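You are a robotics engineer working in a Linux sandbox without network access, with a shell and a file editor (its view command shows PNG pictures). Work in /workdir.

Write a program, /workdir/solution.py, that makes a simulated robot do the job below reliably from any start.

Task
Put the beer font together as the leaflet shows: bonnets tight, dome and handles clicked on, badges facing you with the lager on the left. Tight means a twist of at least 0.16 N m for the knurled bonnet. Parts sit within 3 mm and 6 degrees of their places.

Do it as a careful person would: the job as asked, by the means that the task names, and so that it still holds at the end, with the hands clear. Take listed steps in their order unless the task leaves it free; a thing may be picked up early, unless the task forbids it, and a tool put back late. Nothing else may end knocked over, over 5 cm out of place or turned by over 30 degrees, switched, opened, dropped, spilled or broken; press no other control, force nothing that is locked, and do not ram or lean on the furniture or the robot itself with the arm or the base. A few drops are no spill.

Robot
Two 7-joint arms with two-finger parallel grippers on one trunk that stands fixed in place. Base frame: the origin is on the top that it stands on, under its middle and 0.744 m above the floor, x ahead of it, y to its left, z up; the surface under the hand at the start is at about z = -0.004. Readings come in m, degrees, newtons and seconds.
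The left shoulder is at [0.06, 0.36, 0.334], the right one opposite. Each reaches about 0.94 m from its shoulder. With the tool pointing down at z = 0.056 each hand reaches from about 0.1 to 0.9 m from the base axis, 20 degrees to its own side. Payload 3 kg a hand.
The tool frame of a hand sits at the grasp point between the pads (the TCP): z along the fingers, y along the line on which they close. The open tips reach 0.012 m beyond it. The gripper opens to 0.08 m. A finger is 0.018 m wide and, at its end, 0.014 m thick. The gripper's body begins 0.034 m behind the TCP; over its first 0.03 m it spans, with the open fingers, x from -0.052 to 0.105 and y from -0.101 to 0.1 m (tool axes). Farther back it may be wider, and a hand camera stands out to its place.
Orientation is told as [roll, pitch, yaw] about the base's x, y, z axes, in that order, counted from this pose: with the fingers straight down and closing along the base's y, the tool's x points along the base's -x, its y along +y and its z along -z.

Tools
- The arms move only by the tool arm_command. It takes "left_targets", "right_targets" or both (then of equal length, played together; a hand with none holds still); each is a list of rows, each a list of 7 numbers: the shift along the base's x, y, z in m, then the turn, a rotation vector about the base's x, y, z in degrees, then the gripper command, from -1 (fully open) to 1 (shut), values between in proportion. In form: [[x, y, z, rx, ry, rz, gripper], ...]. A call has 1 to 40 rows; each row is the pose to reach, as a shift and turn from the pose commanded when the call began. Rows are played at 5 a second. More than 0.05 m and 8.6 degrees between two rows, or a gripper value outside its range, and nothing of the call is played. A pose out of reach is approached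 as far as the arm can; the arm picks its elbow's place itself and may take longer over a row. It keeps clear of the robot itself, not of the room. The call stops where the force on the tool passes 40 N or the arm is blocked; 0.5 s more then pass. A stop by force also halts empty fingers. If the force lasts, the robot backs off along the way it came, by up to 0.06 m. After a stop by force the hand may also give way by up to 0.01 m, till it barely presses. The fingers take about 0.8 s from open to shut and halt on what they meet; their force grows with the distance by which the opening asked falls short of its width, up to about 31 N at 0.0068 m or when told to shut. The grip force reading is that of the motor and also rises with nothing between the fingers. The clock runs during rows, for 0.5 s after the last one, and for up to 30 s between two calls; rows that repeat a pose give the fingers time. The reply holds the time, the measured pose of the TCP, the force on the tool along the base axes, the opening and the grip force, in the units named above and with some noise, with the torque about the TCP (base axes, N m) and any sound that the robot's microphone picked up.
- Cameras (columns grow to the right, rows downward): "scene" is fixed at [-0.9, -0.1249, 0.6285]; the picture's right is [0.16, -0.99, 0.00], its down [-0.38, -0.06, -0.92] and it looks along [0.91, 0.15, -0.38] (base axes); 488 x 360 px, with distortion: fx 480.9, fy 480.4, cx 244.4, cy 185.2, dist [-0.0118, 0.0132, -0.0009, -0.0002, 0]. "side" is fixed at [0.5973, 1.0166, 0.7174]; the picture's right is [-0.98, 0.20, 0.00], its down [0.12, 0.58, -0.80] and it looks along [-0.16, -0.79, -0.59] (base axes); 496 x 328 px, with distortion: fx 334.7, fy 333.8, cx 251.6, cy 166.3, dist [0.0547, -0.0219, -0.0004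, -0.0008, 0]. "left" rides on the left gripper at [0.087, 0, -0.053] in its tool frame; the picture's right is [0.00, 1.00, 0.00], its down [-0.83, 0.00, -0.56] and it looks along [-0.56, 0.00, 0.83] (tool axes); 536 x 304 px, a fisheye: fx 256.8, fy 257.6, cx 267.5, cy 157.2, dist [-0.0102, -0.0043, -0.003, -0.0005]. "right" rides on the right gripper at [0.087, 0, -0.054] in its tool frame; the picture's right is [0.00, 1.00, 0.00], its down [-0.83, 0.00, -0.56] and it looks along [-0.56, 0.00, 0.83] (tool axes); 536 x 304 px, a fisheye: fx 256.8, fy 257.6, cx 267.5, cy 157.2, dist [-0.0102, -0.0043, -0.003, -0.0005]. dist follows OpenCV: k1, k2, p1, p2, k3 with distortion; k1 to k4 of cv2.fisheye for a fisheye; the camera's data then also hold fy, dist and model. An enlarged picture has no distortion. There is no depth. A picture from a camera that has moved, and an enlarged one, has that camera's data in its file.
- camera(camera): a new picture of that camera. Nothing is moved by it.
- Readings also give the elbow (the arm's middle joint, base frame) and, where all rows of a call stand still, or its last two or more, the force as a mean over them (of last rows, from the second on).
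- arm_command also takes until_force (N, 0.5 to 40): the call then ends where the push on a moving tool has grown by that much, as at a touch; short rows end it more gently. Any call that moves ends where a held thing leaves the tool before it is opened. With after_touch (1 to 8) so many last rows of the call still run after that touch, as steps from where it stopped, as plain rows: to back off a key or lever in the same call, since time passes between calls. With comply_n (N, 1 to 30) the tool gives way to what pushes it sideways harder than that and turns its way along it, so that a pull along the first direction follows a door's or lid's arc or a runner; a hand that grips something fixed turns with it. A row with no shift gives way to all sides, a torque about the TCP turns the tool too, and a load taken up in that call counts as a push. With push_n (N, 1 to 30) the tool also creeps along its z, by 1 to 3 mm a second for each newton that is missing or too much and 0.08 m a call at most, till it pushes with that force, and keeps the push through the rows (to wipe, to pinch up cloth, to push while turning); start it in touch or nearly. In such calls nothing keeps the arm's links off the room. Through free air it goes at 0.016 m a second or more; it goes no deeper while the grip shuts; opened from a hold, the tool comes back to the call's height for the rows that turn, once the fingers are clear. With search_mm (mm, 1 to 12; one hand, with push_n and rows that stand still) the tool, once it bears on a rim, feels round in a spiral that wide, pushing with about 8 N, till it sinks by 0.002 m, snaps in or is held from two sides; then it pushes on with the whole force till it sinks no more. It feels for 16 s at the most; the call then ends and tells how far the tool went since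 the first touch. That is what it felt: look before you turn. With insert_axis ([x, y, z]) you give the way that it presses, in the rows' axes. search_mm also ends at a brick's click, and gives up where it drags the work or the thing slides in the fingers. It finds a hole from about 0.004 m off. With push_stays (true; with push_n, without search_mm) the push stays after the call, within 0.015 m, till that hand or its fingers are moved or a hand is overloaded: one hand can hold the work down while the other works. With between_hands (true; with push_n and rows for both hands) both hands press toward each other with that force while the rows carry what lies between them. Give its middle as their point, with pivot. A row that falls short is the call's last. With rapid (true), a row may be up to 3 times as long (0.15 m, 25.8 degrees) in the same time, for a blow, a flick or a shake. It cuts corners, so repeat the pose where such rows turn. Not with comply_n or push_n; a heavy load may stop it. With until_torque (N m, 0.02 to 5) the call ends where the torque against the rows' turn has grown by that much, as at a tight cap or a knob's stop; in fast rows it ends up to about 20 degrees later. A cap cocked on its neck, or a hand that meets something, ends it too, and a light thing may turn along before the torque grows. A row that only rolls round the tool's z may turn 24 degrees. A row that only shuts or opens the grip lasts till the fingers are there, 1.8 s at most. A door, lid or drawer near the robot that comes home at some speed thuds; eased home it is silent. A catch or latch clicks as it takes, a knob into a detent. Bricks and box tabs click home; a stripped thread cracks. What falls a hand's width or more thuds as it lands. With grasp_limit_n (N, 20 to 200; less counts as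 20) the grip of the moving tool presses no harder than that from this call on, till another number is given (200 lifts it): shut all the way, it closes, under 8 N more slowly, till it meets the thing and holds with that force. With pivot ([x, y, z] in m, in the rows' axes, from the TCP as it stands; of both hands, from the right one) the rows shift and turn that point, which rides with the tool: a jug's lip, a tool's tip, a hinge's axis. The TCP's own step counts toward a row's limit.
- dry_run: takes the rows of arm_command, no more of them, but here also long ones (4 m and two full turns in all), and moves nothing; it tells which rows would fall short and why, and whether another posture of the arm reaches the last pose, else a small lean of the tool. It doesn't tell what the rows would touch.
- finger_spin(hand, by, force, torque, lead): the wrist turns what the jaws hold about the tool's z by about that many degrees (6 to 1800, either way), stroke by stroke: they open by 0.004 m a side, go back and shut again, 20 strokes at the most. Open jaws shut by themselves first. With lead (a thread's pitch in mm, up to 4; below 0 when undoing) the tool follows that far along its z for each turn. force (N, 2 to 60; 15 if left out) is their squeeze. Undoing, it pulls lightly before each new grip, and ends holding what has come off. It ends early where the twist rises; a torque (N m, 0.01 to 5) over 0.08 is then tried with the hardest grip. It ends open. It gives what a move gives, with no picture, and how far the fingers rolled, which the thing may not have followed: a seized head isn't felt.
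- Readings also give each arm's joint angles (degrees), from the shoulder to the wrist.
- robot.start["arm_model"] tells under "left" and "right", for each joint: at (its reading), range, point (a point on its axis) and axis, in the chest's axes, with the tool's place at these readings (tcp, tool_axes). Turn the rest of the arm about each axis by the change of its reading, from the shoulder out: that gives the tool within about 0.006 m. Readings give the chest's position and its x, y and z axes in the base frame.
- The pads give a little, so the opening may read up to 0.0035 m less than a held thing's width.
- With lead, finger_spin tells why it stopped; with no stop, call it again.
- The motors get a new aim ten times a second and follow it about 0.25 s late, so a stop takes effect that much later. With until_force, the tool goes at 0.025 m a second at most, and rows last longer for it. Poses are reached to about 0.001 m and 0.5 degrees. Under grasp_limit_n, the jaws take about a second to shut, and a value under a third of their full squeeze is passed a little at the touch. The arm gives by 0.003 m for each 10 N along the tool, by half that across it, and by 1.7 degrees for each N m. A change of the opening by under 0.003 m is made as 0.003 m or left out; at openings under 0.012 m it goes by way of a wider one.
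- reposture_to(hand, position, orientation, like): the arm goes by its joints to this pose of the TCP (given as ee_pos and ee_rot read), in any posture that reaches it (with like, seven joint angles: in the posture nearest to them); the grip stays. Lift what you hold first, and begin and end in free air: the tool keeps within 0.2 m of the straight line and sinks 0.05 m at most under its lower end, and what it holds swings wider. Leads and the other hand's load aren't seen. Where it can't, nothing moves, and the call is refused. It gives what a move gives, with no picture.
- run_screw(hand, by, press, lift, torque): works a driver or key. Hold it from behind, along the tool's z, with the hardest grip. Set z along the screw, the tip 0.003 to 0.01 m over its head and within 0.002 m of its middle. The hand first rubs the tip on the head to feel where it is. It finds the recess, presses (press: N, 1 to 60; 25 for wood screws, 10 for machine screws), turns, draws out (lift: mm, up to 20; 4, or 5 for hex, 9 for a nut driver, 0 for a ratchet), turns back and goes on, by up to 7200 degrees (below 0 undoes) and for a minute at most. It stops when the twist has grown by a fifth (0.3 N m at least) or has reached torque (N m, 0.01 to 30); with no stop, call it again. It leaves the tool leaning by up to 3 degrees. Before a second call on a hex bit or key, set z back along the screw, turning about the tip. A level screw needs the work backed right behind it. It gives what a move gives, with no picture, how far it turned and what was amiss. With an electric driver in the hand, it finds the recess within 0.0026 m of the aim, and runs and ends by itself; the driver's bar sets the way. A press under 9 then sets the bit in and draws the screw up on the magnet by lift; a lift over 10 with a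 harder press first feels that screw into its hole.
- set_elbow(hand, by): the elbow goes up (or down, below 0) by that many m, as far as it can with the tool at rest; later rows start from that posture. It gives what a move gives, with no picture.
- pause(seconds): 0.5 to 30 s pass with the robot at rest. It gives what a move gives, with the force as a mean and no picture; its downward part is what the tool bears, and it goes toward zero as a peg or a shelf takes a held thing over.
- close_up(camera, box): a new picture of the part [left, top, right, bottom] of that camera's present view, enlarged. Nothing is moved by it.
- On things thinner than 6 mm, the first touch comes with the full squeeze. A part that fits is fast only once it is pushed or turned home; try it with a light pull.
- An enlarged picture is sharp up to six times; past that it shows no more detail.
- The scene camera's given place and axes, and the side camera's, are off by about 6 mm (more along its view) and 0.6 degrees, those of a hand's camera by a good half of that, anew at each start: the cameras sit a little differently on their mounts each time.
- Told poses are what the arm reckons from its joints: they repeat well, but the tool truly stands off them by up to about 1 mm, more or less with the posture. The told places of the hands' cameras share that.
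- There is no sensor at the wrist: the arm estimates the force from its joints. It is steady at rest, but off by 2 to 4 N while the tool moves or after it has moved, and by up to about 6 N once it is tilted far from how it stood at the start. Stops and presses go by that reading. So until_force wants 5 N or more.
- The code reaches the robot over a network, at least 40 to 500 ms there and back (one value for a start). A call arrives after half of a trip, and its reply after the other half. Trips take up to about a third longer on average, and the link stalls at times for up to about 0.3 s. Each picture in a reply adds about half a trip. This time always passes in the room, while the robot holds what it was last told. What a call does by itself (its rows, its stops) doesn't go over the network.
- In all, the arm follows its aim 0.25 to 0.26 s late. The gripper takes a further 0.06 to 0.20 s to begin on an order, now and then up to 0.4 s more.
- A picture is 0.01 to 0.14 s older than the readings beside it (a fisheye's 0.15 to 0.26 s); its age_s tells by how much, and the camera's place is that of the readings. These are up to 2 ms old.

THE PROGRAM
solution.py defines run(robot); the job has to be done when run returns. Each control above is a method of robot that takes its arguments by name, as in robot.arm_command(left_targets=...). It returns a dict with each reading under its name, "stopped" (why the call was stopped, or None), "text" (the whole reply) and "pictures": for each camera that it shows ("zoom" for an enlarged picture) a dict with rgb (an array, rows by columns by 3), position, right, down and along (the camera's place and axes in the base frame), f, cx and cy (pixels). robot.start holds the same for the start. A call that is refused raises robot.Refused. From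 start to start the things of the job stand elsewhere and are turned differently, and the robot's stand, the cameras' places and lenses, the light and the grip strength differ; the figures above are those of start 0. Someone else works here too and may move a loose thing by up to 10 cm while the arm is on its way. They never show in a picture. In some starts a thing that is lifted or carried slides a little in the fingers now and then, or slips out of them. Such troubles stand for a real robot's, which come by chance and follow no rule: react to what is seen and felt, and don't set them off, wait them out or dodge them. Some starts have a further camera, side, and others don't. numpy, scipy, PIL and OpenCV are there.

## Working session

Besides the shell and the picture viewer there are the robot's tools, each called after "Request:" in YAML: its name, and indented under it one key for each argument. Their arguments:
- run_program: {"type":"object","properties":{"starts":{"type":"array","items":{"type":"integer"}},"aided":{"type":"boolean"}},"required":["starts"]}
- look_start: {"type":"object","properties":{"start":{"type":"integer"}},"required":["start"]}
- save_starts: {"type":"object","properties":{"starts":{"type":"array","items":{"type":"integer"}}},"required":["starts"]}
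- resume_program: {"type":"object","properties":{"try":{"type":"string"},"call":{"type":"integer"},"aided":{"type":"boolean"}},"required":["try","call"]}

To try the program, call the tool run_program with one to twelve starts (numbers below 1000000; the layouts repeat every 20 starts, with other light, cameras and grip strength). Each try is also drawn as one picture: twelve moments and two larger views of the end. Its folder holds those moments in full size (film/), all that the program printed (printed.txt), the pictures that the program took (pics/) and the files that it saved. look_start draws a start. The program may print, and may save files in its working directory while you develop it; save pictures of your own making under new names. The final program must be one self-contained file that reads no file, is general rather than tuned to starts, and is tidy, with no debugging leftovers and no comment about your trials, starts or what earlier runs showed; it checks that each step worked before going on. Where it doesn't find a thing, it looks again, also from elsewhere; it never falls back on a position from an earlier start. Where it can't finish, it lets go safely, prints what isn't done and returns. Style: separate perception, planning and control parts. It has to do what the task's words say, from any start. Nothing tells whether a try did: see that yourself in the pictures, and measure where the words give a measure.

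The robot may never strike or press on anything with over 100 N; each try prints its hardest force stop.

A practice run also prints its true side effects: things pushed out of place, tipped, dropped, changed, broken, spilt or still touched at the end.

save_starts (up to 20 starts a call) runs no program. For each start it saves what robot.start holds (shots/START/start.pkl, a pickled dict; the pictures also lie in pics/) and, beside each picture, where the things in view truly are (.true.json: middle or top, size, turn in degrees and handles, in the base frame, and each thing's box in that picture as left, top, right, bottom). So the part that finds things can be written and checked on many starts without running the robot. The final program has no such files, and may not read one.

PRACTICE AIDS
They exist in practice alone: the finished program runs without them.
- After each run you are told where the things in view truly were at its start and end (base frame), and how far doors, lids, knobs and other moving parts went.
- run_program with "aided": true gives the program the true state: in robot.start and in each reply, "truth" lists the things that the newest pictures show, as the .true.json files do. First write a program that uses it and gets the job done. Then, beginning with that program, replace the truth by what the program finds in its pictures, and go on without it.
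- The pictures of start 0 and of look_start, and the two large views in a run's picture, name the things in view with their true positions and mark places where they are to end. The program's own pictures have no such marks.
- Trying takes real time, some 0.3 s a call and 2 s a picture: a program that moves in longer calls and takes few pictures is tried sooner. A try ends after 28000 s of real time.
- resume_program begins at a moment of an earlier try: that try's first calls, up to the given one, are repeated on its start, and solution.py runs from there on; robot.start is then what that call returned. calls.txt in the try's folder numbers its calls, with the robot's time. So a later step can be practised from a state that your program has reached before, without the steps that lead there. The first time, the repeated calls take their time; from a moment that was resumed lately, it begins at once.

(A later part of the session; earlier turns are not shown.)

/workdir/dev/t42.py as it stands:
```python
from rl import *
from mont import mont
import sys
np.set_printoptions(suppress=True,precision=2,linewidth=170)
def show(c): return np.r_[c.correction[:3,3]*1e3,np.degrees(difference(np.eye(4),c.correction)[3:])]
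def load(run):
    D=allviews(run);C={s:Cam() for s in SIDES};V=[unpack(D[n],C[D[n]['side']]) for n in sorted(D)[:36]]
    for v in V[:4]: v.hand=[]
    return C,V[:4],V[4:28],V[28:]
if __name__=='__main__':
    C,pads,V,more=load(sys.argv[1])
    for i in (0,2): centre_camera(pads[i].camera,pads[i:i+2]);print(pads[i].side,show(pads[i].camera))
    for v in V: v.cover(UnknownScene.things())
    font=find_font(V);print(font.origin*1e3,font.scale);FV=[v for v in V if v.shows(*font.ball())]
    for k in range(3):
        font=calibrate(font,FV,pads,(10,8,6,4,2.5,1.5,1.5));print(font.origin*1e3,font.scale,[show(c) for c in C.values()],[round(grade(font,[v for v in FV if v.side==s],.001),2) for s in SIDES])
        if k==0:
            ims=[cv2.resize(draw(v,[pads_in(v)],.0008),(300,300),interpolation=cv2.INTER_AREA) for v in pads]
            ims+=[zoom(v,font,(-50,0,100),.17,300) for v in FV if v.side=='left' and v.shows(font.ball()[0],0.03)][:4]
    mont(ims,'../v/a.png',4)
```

View /workdir/v/a.png

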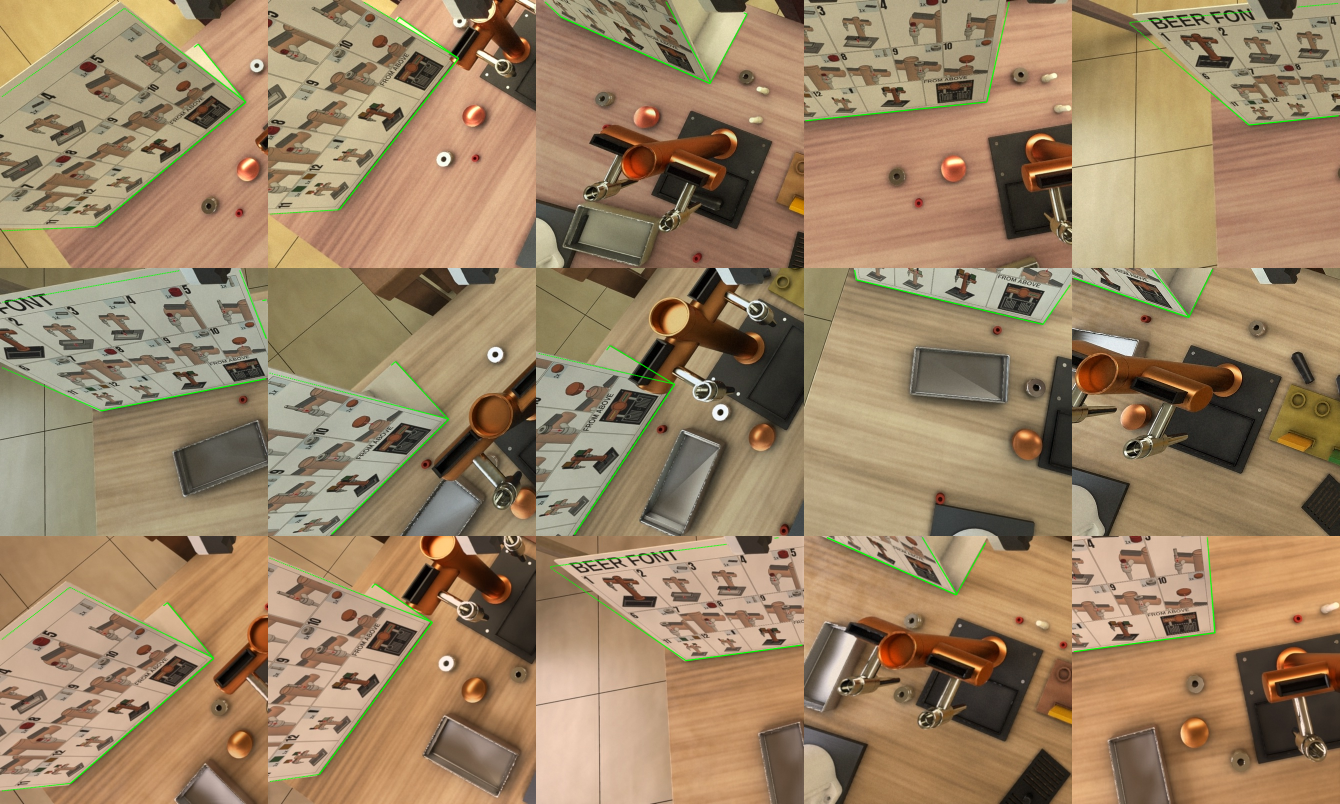

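```bash
cd /workdir; ls; wc -l src/*.py; cat src/f_find.py
```

```text
dev
pics
runs
shots
solution.py
src
start0
v
   100 src/a_head.py
   217 src/b_solids.py
   182 src/c_parts.py
   174 src/d_view.py
   156 src/e_fit.py
   335 src/f_find.py
   105 src/g_kin.py
   246 src/h_space.py
   467 src/i_plan.py
   251 src/m_control.py
    95 src/n_scout.py
   252 src/o_fitter.py
   111 src/p_job.py
  2691 total

def tint_share(views, points, colour):
    """For each point, the share of the views in which it has the colour."""
    if not len(points):
        return np.zeros(0)
    middle = points.mean(0)
    radius = length(points - middle).max() + 0.01
    hits, seen = sum((view.tinted(points, colour) for view in views if view.shows(middle, radius)),
                     np.zeros((2, len(points))))
    return hits / (seen + np.clip(0.02 * len(views), 0.02, 0.4))


def merit(thing, views, tolerance, others):
    """From 0 to 1, how well edges and colour together bear a thing out."""
    kind = KINDS[thing.kind]
    tint = tint_share(views, thing.point(kind.probes), kind.colour).mean()
    return grade(thing, views, tolerance, others) * min(1, 0.3 + tint)


def resting(name, rest, scale):
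    """A thing in one of its rests over the origin, in all the turns worth telling apart."""
    kind, (pose, period) = KINDS[name], rest
    pose = pose.copy()
    pose[:3, 3] *= scale * MM
    thing = Thing(name, kind.solids, pose, scale)
    count = math.ceil(math.radians(period) * thing.ball()[1] / (2.4 * kind.grain))
    return [thing.at(turn("z", yaw) @ pose) for yaw in np.linspace(0, period, count or 1, False)]


def sweep(name, rests, scale, views, spots, count):
    """The likeliest guesses for a thing that rests on one of the spots, so many for each region."""
    kind, scores, guesses = KINDS[name], [], []
    for rest in rests:
        turns = resting(name, rest, scale)
        probes = np.array([guess.point(kind.probes) for guess in turns])
        height = probes[:, 0].mean(0)
        likely = spots[tint_share(views, spots + height, kind.colour) > 0.34]
        if kind.hollow and rest is kind.rests[0]:
            likely = likely[tint_share(views, likely + height * UP, HOLE) > 0.34]
        cells = np.floor(likely[:, :2] / (0.12 if height[2] > 0.018 else 0.4)) @ [1, 100]
        for cell in np.unique(cells):
            here = likely[cells == cell]
            middle = here.mean(0)
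            table = np.array([match(guess.at(shift(middle) @ guess.pose), views, here - middle,
                                    kind.grain, samples=32) for guess in turns])
            top = np.argsort(-table.max(0))[:1500]
            here, best, best_turn = here[top], table.max(0)[top], table.argmax(0)[top]
            points = here[:, None] + probes[best_turn]
            tint = tint_share(views, points.reshape(-1, 3), kind.colour).reshape(len(top), -1)
            best *= 0.2 + tint.mean(1)
            for _ in range(count):
                index = best.argmax()
                guess = turns[best_turn[index]]
                scores.append(best[index])
                guesses.append(guess.at(shift(here[index]) @ guess.pose))
                best[length(here - here[index]) < 5 * kind.grain] = -1
    return [guesses[index] for index in np.argsort(scores)[::-1] if scores[index] > 0]


def is_round(thing):
    return isinstance(thing.solids[0], Lathe)


def is_lying(thing):
    return abs(thing.axis[2]) < 0.6


def spun(thing, axis, degrees):
    """The thing turned about an axis through its middle."""
    middle = thing.ball()[0]
    return thing.at(shift(middle) @ turn(axis, degrees) @ shift(-middle) @ thing.pose)


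def levelled(thing):
    """The thing set truly upright, if it is nearly so."""
    lean = angle_between(thing.axis, UP)
    return spun(thing, np.cross(thing.axis, UP), lean * (lean < 8))


def framing(thing, margin):
    """Balls that between them hold a thing and a margin, each small enough for one picture."""
    middle, radius = thing.ball()
    if radius < 0.06:
        return [(middle, radius + margin)]
    return [(middle + along * radius * thing.pose[:3, 1], 0.55 * radius + margin)
            for along in (-0.55, 0.55)]


def home_in(thing, views, reach, finest, others, height=0.0):
    """Searches about a resting thing's place, from coarse to fine, then fits it to the views."""
    axes = [UP, thing.pose[:3, 1]] if is_lying(thing) else [UP] * (not is_round(thing))
    tolerance = reach / 6
    offsets = lattice(span(reach, tolerance), span(reach, tolerance), span(height, 0.003))
    while True:
        angle = math.degrees(2 * tolerance / thing.ball()[1])
        guesses = [thing] + [spun(thing, axis, sign * angle) for axis in axes for sign in (1, -1)]
        thing = best_match(guesses, views, offsets, tolerance, others)
        if tolerance < finest * MM:
            break
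        tolerance *= 0.6
        near = span(4 * tolerance, 0.8 * tolerance)
        offsets = lattice(near, near, span(min(height, tolerance), tolerance))
    tilt = 10 if is_lying(thing) else 1
    return fit(thing, views, freedom((5, 5, 2), (tilt, tilt, 10)),
               np.array([2.2, 1.6, 1, 1]) * finest, others)


def settle(guess, views, reach, finest, others, height=0.0):
    """Homes in on a guess, a lying one both ways round. Returns its merit and the fit."""
    fits = [home_in(spun(guess, UP, way), views, reach, finest, others, height)
            for way in ((0, 180) if is_lying(guess) else (0,))]
    return max(((merit(thing, views, 0.7 * finest * MM, others), thing) for thing in fits),
               key=lambda pair: pair[0])


def find_from_near(part, views, others):
    """A resting part as close views show it, with its grade. The later views must agree alone.

    Of fits that are about as good, it takes the one that has the part nearest to where it was.
    """
    level = levelled(part)
    fits = [home_in(part, views, 0.003, 0.4, others),
            fit(level, views, freedom((5, 5, 2), (1, 1, 10)), (5, 3, 2, 1.2, 0.7, 0.4), others)]
    fits += [settle(level.at(shift(rise * UP) @ level.pose), views, 4 * KINDS[part.kind].grain, 0.4,
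                    others)[1] for rise in span(0.005, 0.0025)]
    scores = np.array([[grades(seen, some, others) for some in (views, views[len(views) // 2:])]
                       for seen in fits]).min(1).mean(1)
    moved = length(np.array([seen.ball()[0] for seen in fits]) - part.ball()[0])
    best = (scores - 10 * np.minimum(moved, 0.008)).argmax()
    return scores[best], fits[best]


def find_in_hand(held, views):
    """A held part as the hand's own camera shows it, with its grade.

    It may have slid or swung between the pads, and the grid may have turned about its knob.
    The farther a fit has it from where it was, the better that fit has to be.
    """
    tool, play = views[0].tool, 20 * held.ball()[1]
    tolerance, down = max(0.7, play), unit(tool[:3, :3] @ (tool[2, :3] * [-1, 0, -1]))
    if held.kind == "seal":
        held = Thing("seal", seal_shape((views[0].opening / MM + PAD_GIVE) / held.scale),
                     held.pose, held.scale)

    def search(thing, way, pivot, degrees):
        guesses = [thing.at(pivot @ turn("y", angle) @ inverse(pivot) @ thing.pose)
                   for angle in span(degrees, 3)]
        return best_match(guesses, views, np.outer(np.arange(-8, 17) * MM, way), tolerance * MM,
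                          toll=5)

    slid = [search(held, way, held.pose @ turn("x", 90), 24 * (held.kind == "grid"))
            for way in (down, tool[:3, 2])]
    swung = [search(slid[0], down, tool, degrees) for degrees in (3, 48)]
    spread = freedom((0.6, 1, 1), (play, min(2 * play, 1.5), play), 1.5, tool)
    fits = [fit(guess, views, spread, (2 * tolerance, 1.2 * tolerance, 0.7, 0.4))
            for guess in (held, *slid, *swung)]
    moves = np.array([difference(held.pose, seen.pose) for seen in fits])
    doubts = 1 + 25 * length(moves[:, :3]) + 2.5 * np.abs(moves[:, 3:] @ tool[:3, 1])
    scores = np.array([grades(seen, views).mean() for seen in fits])
    best = (scores / doubts).argmax()
    return scores[best], fits[best]


def find_seated(part, views, others):
    """A part as it sits at or over its seat, with its grade."""
    offsets = lattice(span(0.004, 0.001), span(0.004, 0.001), np.arange(-2, 26) * MM)
    fits = [fit(guess, views, freedom(2, 4), (2, 1.2, 0.7, 0.4), others)
            for guess in (part, best_match([part], views, offsets, 0.0008, others))]
    scores = [grade(thing, views, 0.0004, others) for thing in fits]
    return (scores[1], fits[1]) if scores[1] > scores[0] + 0.08 else (scores[0], fits[0])


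def shows_seal(views, font, seat):
    """Whether the red of a seal shows in the mouth of a tap."""
    mouth = font.point(lattice(seat[0] + span(6, 1.5), seat[1] + span(6, 1.5), [TAP_TOP]))
    return tint_share(views, mouth, RED).mean() > 0.08


def find_font(views):
    """A first guess at the font, from its dark plate and then from its whole outline."""
    spots = lattice(np.arange(0, 0.75, 0.008), span(0.5, 0.008), [-0.005])
    guesses = [Thing("font", font_shape(), plate.pose @ turn("z", yaw + more)
                     @ shift(0.06 * scale, 0, 0), scale)
               for plate in sweep("plate", KINDS["plate"].rests, 1.0, views, spots, 2)[:2]
               for yaw, more, scale in lattice(range(0, 360, 90), (-2, 2), (0.96, 1.04))]
    near = span(0.016, 0.004)
    return best_match(guesses, views, lattice(near, near, span(0.008, 0.008)), 0.005)


def find_rack(font, views):
    guess = Thing("rack", rack_shape(), font.pose, font.scale)
    offsets = lattice(span(0.1, 0.004), span(0.1, 0.004) - 0.27, [0]) @ font.pose[:3, :3].T
    return fit(best_match([guess], views, offsets, 0.003), views, freedom((5, 5, 0), (0, 0, 5)),
               (4, 3, 1.5))


def find_leaflet(font, views):
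    """The leaflet, which faces much as the font does, or None."""
    spots = font.origin + lattice(span(0.35, 0.008), span(0.6, 0.008), [0])

    def paper(axes, drawn):
        points = spots[:, None] + np.array(drawn) * MM @ axes.T
        return tint_share(views, points.reshape(-1, 3), PAPER).reshape(len(spots), -1).mean(1)

    face, front = (lattice(xs, span(150, 75), [0]) for xs in ((10, 50, 100), [-30]))
    spots = spots[np.argsort(paper(font.pose[:3, :3], front) - paper(font.pose[:3, :3], face))[:400]]
    best, leaflet = 0.25, None
    for yaw, scale in lattice(span(9, 3), (0.95, 1.0, 1.05, 1.1)):
        guess = Thing("leaflet", leaflet_shape(), font.pose @ turn("z", yaw), scale)
        axes = guess.pose[:3, :3] * scale
        ends = paper(axes, lattice((4, 10), (-192, 192), [0])) - paper(axes, [(0, -218, 0), (0, 218, 0)])
        scores = match(guess, views, spots - font.origin, 0.006) + 0.3 * ends
        if scores.max() > best:
            best, leaflet = scores.max(), guess.at(shift(spots[scores.argmax()] - font.origin) @ guess.pose)
    return leaflet and fit(leaflet, views, freedom((10, 10, 0), (0, 0, 3), 3), (8, 6, 4, 3))


class Scene:
    """Where everything is believed to be."""

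    def __init__(self, font, views):
        self.font = font
        self.stand = Thing("stand", stand_shape(), np.eye(4))
        self.beyond = Thing("beyond", [Block((330, 900), (-900, 900), (0, 270))], font.pose)
        self.loose, self.fitted, self.leaflets = [], {}, []
        self.mislaid, self.disproved = [], []
        self.mask(views)
        self.rack = find_rack(font, views)
        self.leaflets = list(filter(None, [find_leaflet(font, views)]))
        self.ground = [corner for thing in (font, self.rack, *self.leaflets)
                       for corner in thing.corners()] + [(0.1, 0.4, 0), (0.1, -0.4, 0)]

    @property
    def table(self):
        return self.font.origin[2]

    def things(self, without=None):
        everything = [self.font, self.rack, self.stand, self.beyond, *self.leaflets,
                      *self.fitted.values(), *self.loose]
        return [thing for thing in everything if thing is not without]

    def disprove(self, part):
        """Notes that a part is to be sought anew, and that its place has misled once."""
        self.disproved.append(part)
        self.mislaid.append(part)

    def font_near(self, seat, views):
        """The font, placed by what close views show of it and its fittings around a seat."""
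        fittings = [placed(solid, shift(step.seat)) for step, part in self.fitted.items()
                    if step.kind in ("piston", "bonnet") and step.seat != seat
                    for solid in part.solids]
        solids = [solid for solid in self.font.solids + fittings
                  if solid.distance(apply(solid.into, [seat]))[0] < 120]
        others = [part for step, part in self.fitted.items()
                  if step.kind not in ("seal", "piston", "bonnet") or step.seat == seat]
        seen = fit(Thing("font", solids, self.font.pose, self.font.scale), views,
                   freedom(1.5, 0.05), (2.5, 1.5, 0.8, 0.5), others)
        return self.font.at(seen.pose)

    def near(self, thing, views):
        """The things that may hide some of this one in the views."""
        middle, radius = thing.ball()
        eyes = np.unique([view.eye.round(2) for view in views], axis=0)
        sight = np.linspace(middle, eyes, 30).reshape(-1, 3)
        return [other for other in self.things(thing)
                if other.distance(sight).min() < radius]

    def mask(self, views):
        """Leaves the tall fixed things, and the edges of the flat ones, out of views of the table."""
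        tall = [Thing(thing.kind, [solid for solid in thing.solids
                                   if apply(solid.pose, solid.corners())[:, 2].max() > 20],
                      thing.pose, thing.scale) for thing in (self.font, self.stand)]
        plate = Thing("plate", self.font.solids[:1] + frame_shape(True), self.font.pose,
                      self.font.scale)
        aloft = [part for part in self.fitted.values() if part.origin[2] > self.table + 0.1]
        for view in views:
            view.clear[:] = 1
            view.cover([*tall, *aloft, *self.leaflets, *view.hand])
            view.cover_edges([plate, self.stand])

    def within(self, spots):
        """Those spots that lie amid things seen to stand on the table, and so on the table."""
        hull = cv2.convexHull(np.array(self.ground)[:, :2].astype(np.float32))
        return spots[[cv2.pointPolygonTest(hull, tuple(spot[:2]), True) > 0.02 for spot in spots]]

    def beside(self, part, distance):
        """The loose parts of other kinds that come so near to this one, the nearest first."""
        gaps = {other: part.distance(other.surface(0.005)).min() for other in self.loose
                if other.kind != part.kind}
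        return sorted((other for other in gaps if gaps[other] < distance), key=gaps.get)

    def spots(self, grain, around=None, radius=0.0):
        """Places on which a loose thing may rest, all over the table or around a point."""
        step = 1.25 * grain
        if around is None:
            spots = lattice(np.arange(-0.28, 0.8, step), span(0.7, step), [self.table])
        else:
            spots = lattice(around[0] + span(radius, step), around[1] + span(radius, step),
                            [self.table])
        spots = spots[self.beyond.distance(spots) > 0.001]
        tops = {"font": PLATE_TOP, "rack": RACK_TOP, "tray": 2, "grid": 3.5}
        for base in self.things():
            if base.kind in tops:
                on = base.solids[0].distance(base.drawn(spots) * [1, 1, 0]) < 1
                spots[on, 2] = base.point(0, 0, tops[base.kind])[2]
        return spots

    def facing(self, badge):
        return badge if badge.pose[:3, 0] @ self.font.pose[:3, 0] > 0 else spun(badge, badge.axis, 180)

    def seek(self, name, views, count, spots, any_rest=False):
        """Up to so many things of a kind that the views show, with their merits, the best first."""
        kind, taken, found = KINDS[name], self.things(), []

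        def has_room(thing):
            return all((other.distance(thing.point(kind.probes)) < 0.0005).mean() < 0.4
                       and length(other.ball()[0] - thing.ball()[0]) > 0.01 for other in taken)

        for thing in taken:
            if thing.kind in (name, "grid") and thing in self.loose:
                spots = spots[thing.distance(spots) > 0.004]
        guesses = sweep(name, kind.rests[:None if any_rest else kind.usual], self.font.scale,
                        views, spots, 6)
        guesses = sorted(itertools.islice(filter(has_room, guesses), 30),
                         key=lambda guess: -merit(guess, views, kind.grain, ()))
        fits = [settle(guess, views, 3 * kind.grain, 1.3, self.near(guess, views), 0.003)
                for guess in guesses[:3 + 3 * count]]
        fits = [(score * 0.75 ** sum(length(ghost.ball()[0] - thing.ball()[0]) < 0.015
                                     for ghost in self.disproved), thing) for score, thing in fits]
        for score, thing in sorted(fits, key=lambda pair: -pair[0]):
            if has_room(thing):
                found.append((score, self.facing(thing) if name.endswith("badge") else thing))
                taken.append(thing)
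        return found[:count]
```

```bash
cd /workdir; cat dev/t47.py dev/t46.py dev/t45.py; cat src/n_scout.py
```

```text
from t45 import *
import json
def quick(run):
    f=f'Q{run}.pkl';C,pads,V,more=load(run)
    if not os.path.exists(f):
        for i in (0,2): centre_camera(pads[i].camera,pads[i:i+2])
        for v in V: v.cover(UnknownScene.things())
        font=find_font(V);font=calibrate(font,[v for v in V if v.shows(*font.ball())],pads,(10,8,6,4,2.5,1.5,1.5))
        pickle.dump((font.pose,font.scale,{k:(c.correction,c.cast) for k,c in C.items()}),open(f,'wb'))
    pose,sc,cs=pickle.load(open(f,'rb'))
    for k,c in C.items(): c.correction,c.cast=cs[k]
    font=Thing('font',font_shape(),pose,sc)
    x=[x for k,r in truths(run)[:30] for x in eval(r) if 'leaflet' in x['name']][0]
    l=Thing('leaflet',leaflet_shape(),turn('z',x['yaw']+90),x['size'][0]/.404);l=l.at(shift(x['centre']-centre(l))@l.pose)
    return font,l,pads,V,more
ALL='033_start24 033_start23 033_start22 033_start20 030_start21 030_start19 030_start17 029_start18 029_start16 026_start15 026_start14 026_start13'.split()
if __name__=='__main__':
  ims=[]
  for run in ('033_start24','033_start23','030_start19'):
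    font,l,pads,V,more=quick(run);print([v.camera.cast for v in pads[::2]])
    W=sorted(V,key=lambda v:-len(v.outline(l,.01)[0]))[:5]
    ims+=[cv2.resize(draw(v,[l],.002),None,fx=.5,fy=.5,interpolation=cv2.INTER_AREA) for v in W]
    print([np.median(colours(v,l.point(lattice((5,),span(190,10),[10]))),0) for v in W])
  mont(ims,'../v/a.png',5)
from t45 import *
for run in '033_start24 033_start23 033_start22 033_start20 030_start21 030_start19 030_start17 029_start18 029_start16 026_start15 026_start14 026_start13'.split():
    n=int(run.split("start")[1])%20;S=pickle.load(open(f'S{n}.pkl','rb'))
    x=[x for k,r in truths(run)[:30] for x in eval(r) if 'leaflet' in x['name']][:1]
    print(run,[(S.font.drawn(centre(l)).round(),round(l.scale,2)) for l in S.leaflets],[(S.font.drawn(y['centre']).round(),y['size'],round(wrapped(y['yaw']+90-heading(S.font.pose[:3,0])))) for y in x],S.font.drawn(S.rack.origin).round())
from t42 import *
import time
def bearings(run):
    C,pads,V,more=load(run)
    for i in (0,2): centre_camera(pads[i].camera,pads[i:i+2])
    for v in V: v.cover(UnknownScene.things())
    font=find_font(V);font=calibrate(font,[v for v in V if v.shows(*font.ball())],pads,(10,8,6,4,2.5,1.5,1.5))
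    S=Scene(font,V);V+=more;t=time.time();S.mask(V);return S,V
if __name__=='__main__':
  for run in sys.argv[1:]:
    t=time.time();S,V=bearings(run);names=[s.kind for s in leaflet_steps()];T=truth(run);o=run+' '
    for name in sorted(set(names), key=list(KINDS).index):
        n=names.count(name)
        class N(int):
            def __index__(s): return 9
        F=S.seek(name,V,n+1,S.spots(KINDS[name].grain))
        S.loose+=[th for m,th in F[:n] if m>.2]
        o+=name[:4]+' '+','.join(f"{m*100:.0f}"+('' if min([length(x['centre']-centre(th)) for x in T if name in x['name']]+[1])<.005 else 'x'+(str((centre(th)[:2]*1e3).round().astype(int)) if m>.2 else '')) for m,th in F)+'; '
    pickle.dump(S,open(f'S{int(run.split("start")[1])%20}.pkl','wb'))
    print(o,f'{time.time()-t:.0f}s',flush=True);allviews.cache_clear()
# ======================================================================================
# The job
# ======================================================================================

class Scout:
    """Takes the cameras round to find out where things are."""

    LIKELY, POSSIBLE = 0.32, 0.2

    def __init__(self, rig):
        self.rig, self.planner = rig, rig.planner

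    def survey(self):
        views = []
        for arm in self.rig.nearest_first():
            for posture in self.planner.to_survey(arm):
                with contextlib.suppress(Setback):
                    self.rig.go(arm, posture)
                    views += arm.camera.overview()
        return views

    def look_at(self, arm, middles, radius, direction):
        """Views of balls in the room, from about that direction; none if the arm can't."""
        posture = self.planner.to_view(arm, np.mean(middles, 0), 0.34, direction)
        with contextlib.suppress(Setback):
            if posture is not None:
                self.rig.go(arm, posture)
                return [arm.camera.view_of(middle, radius) for middle in middles]
        return []

    def get_bearings(self):
        """Finds the font and what stands around it, and calibrates the cameras on the way."""
        rig, pad_views = self.rig, []
        for arm in sorted(rig.arms, key=lambda arm: -arm.pose[1, 3] * SIDES[arm.side]):
            rig.park(arm)
            views = arm.camera.views_of_pads()
            centre_camera(arm.camera, views)
            pad_views += views
        views = self.survey()
        for view in views:
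            view.cover(rig.scene.things())
        font = find_font(views)
        font = calibrate(font, [view for view in views if view.shows(*font.ball())], pad_views,
                         (10, 8, 6, 4, 2.5, 1.5, 1.5))
        self.planner.scene = Scene(font, views)
        for arm in rig.nearest_first():
            views += self.look_at(arm, font.point(lattice((-115, -5), (-55, 55), [0])), 0.085,
                                  font.pose[:3, :3] @ (-0.35, 0.6 * SIDES[arm.side], 1))
        rig.scene.mask(views)
        return views

    def take_stock(self, names):
        """Gets its bearings and finds as many of the named parts as show from afar."""
        views = self.get_bearings()
        scene = self.rig.scene
        for name in sorted(set(names), key=list(KINDS).index):
            found = scene.seek(name, views, names.count(name), scene.spots(KINDS[name].grain))
            scene.loose += [thing for score, thing in found if score > self.POSSIBLE]
        scene.ground += [thing.origin for thing in scene.loose]

    def seek_around(self, name, place, radius=0.14):
        """Looks closely at the table around a place, from two sides."""
        scene, views = self.rig.scene, []
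        place = np.array([*place[:2], scene.table])
        middles = place + lattice((-0.5, 0.5), (-0.5, 0.5), [0]) * radius
        outward = unit((place - scene.font.origin) * [1, 1, 0])
        for lean in (-0.35, 0.35):
            direction = UP + 0.2 * outward + lean * np.cross(UP, outward)
            arms = sorted(self.rig.arms, key=lambda arm: 0.3 * arm.parked - place[1] * SIDES[arm.side])
            views += (self.look_at(arms[0], middles, 0.7 * radius, direction)
                      or self.look_at(arms[1], middles, 0.7 * radius, direction))
        scene.mask(views)
        return scene.seek(name, views, 1, scene.spots(KINDS[name].grain, place, radius), True)

    def seek_all_over(self, name):
        scene, views = self.rig.scene, self.survey()
        scene.mask(views)
        return scene.seek(name, views, 1, scene.spots(KINDS[name].grain), True)

    def find(self, name, last_place=None):
        """Looks for a part: where it last was, then all over from afar, then closely."""
        scene, found = self.rig.scene, []
        centre = scene.font.origin if last_place is None else last_place
        places = sorted(lattice((0.07, 0.3, 0.53), span(0.46, 0.23), [0]),
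                        key=lambda place: length(place - centre))
        searches = [functools.partial(self.seek_around, name, place) for place in [centre, *places]]
        searches.insert(1, functools.partial(self.seek_all_over, name))
        for index, search in enumerate(searches):
            found = sorted(found + search(), key=lambda pair: -pair[0])
            if found and found[0][0] > max(self.LIKELY - 0.04 * index, self.POSSIBLE):
                break
        scene.loose += [thing for score, thing in found[:1] if score > self.POSSIBLE]
```

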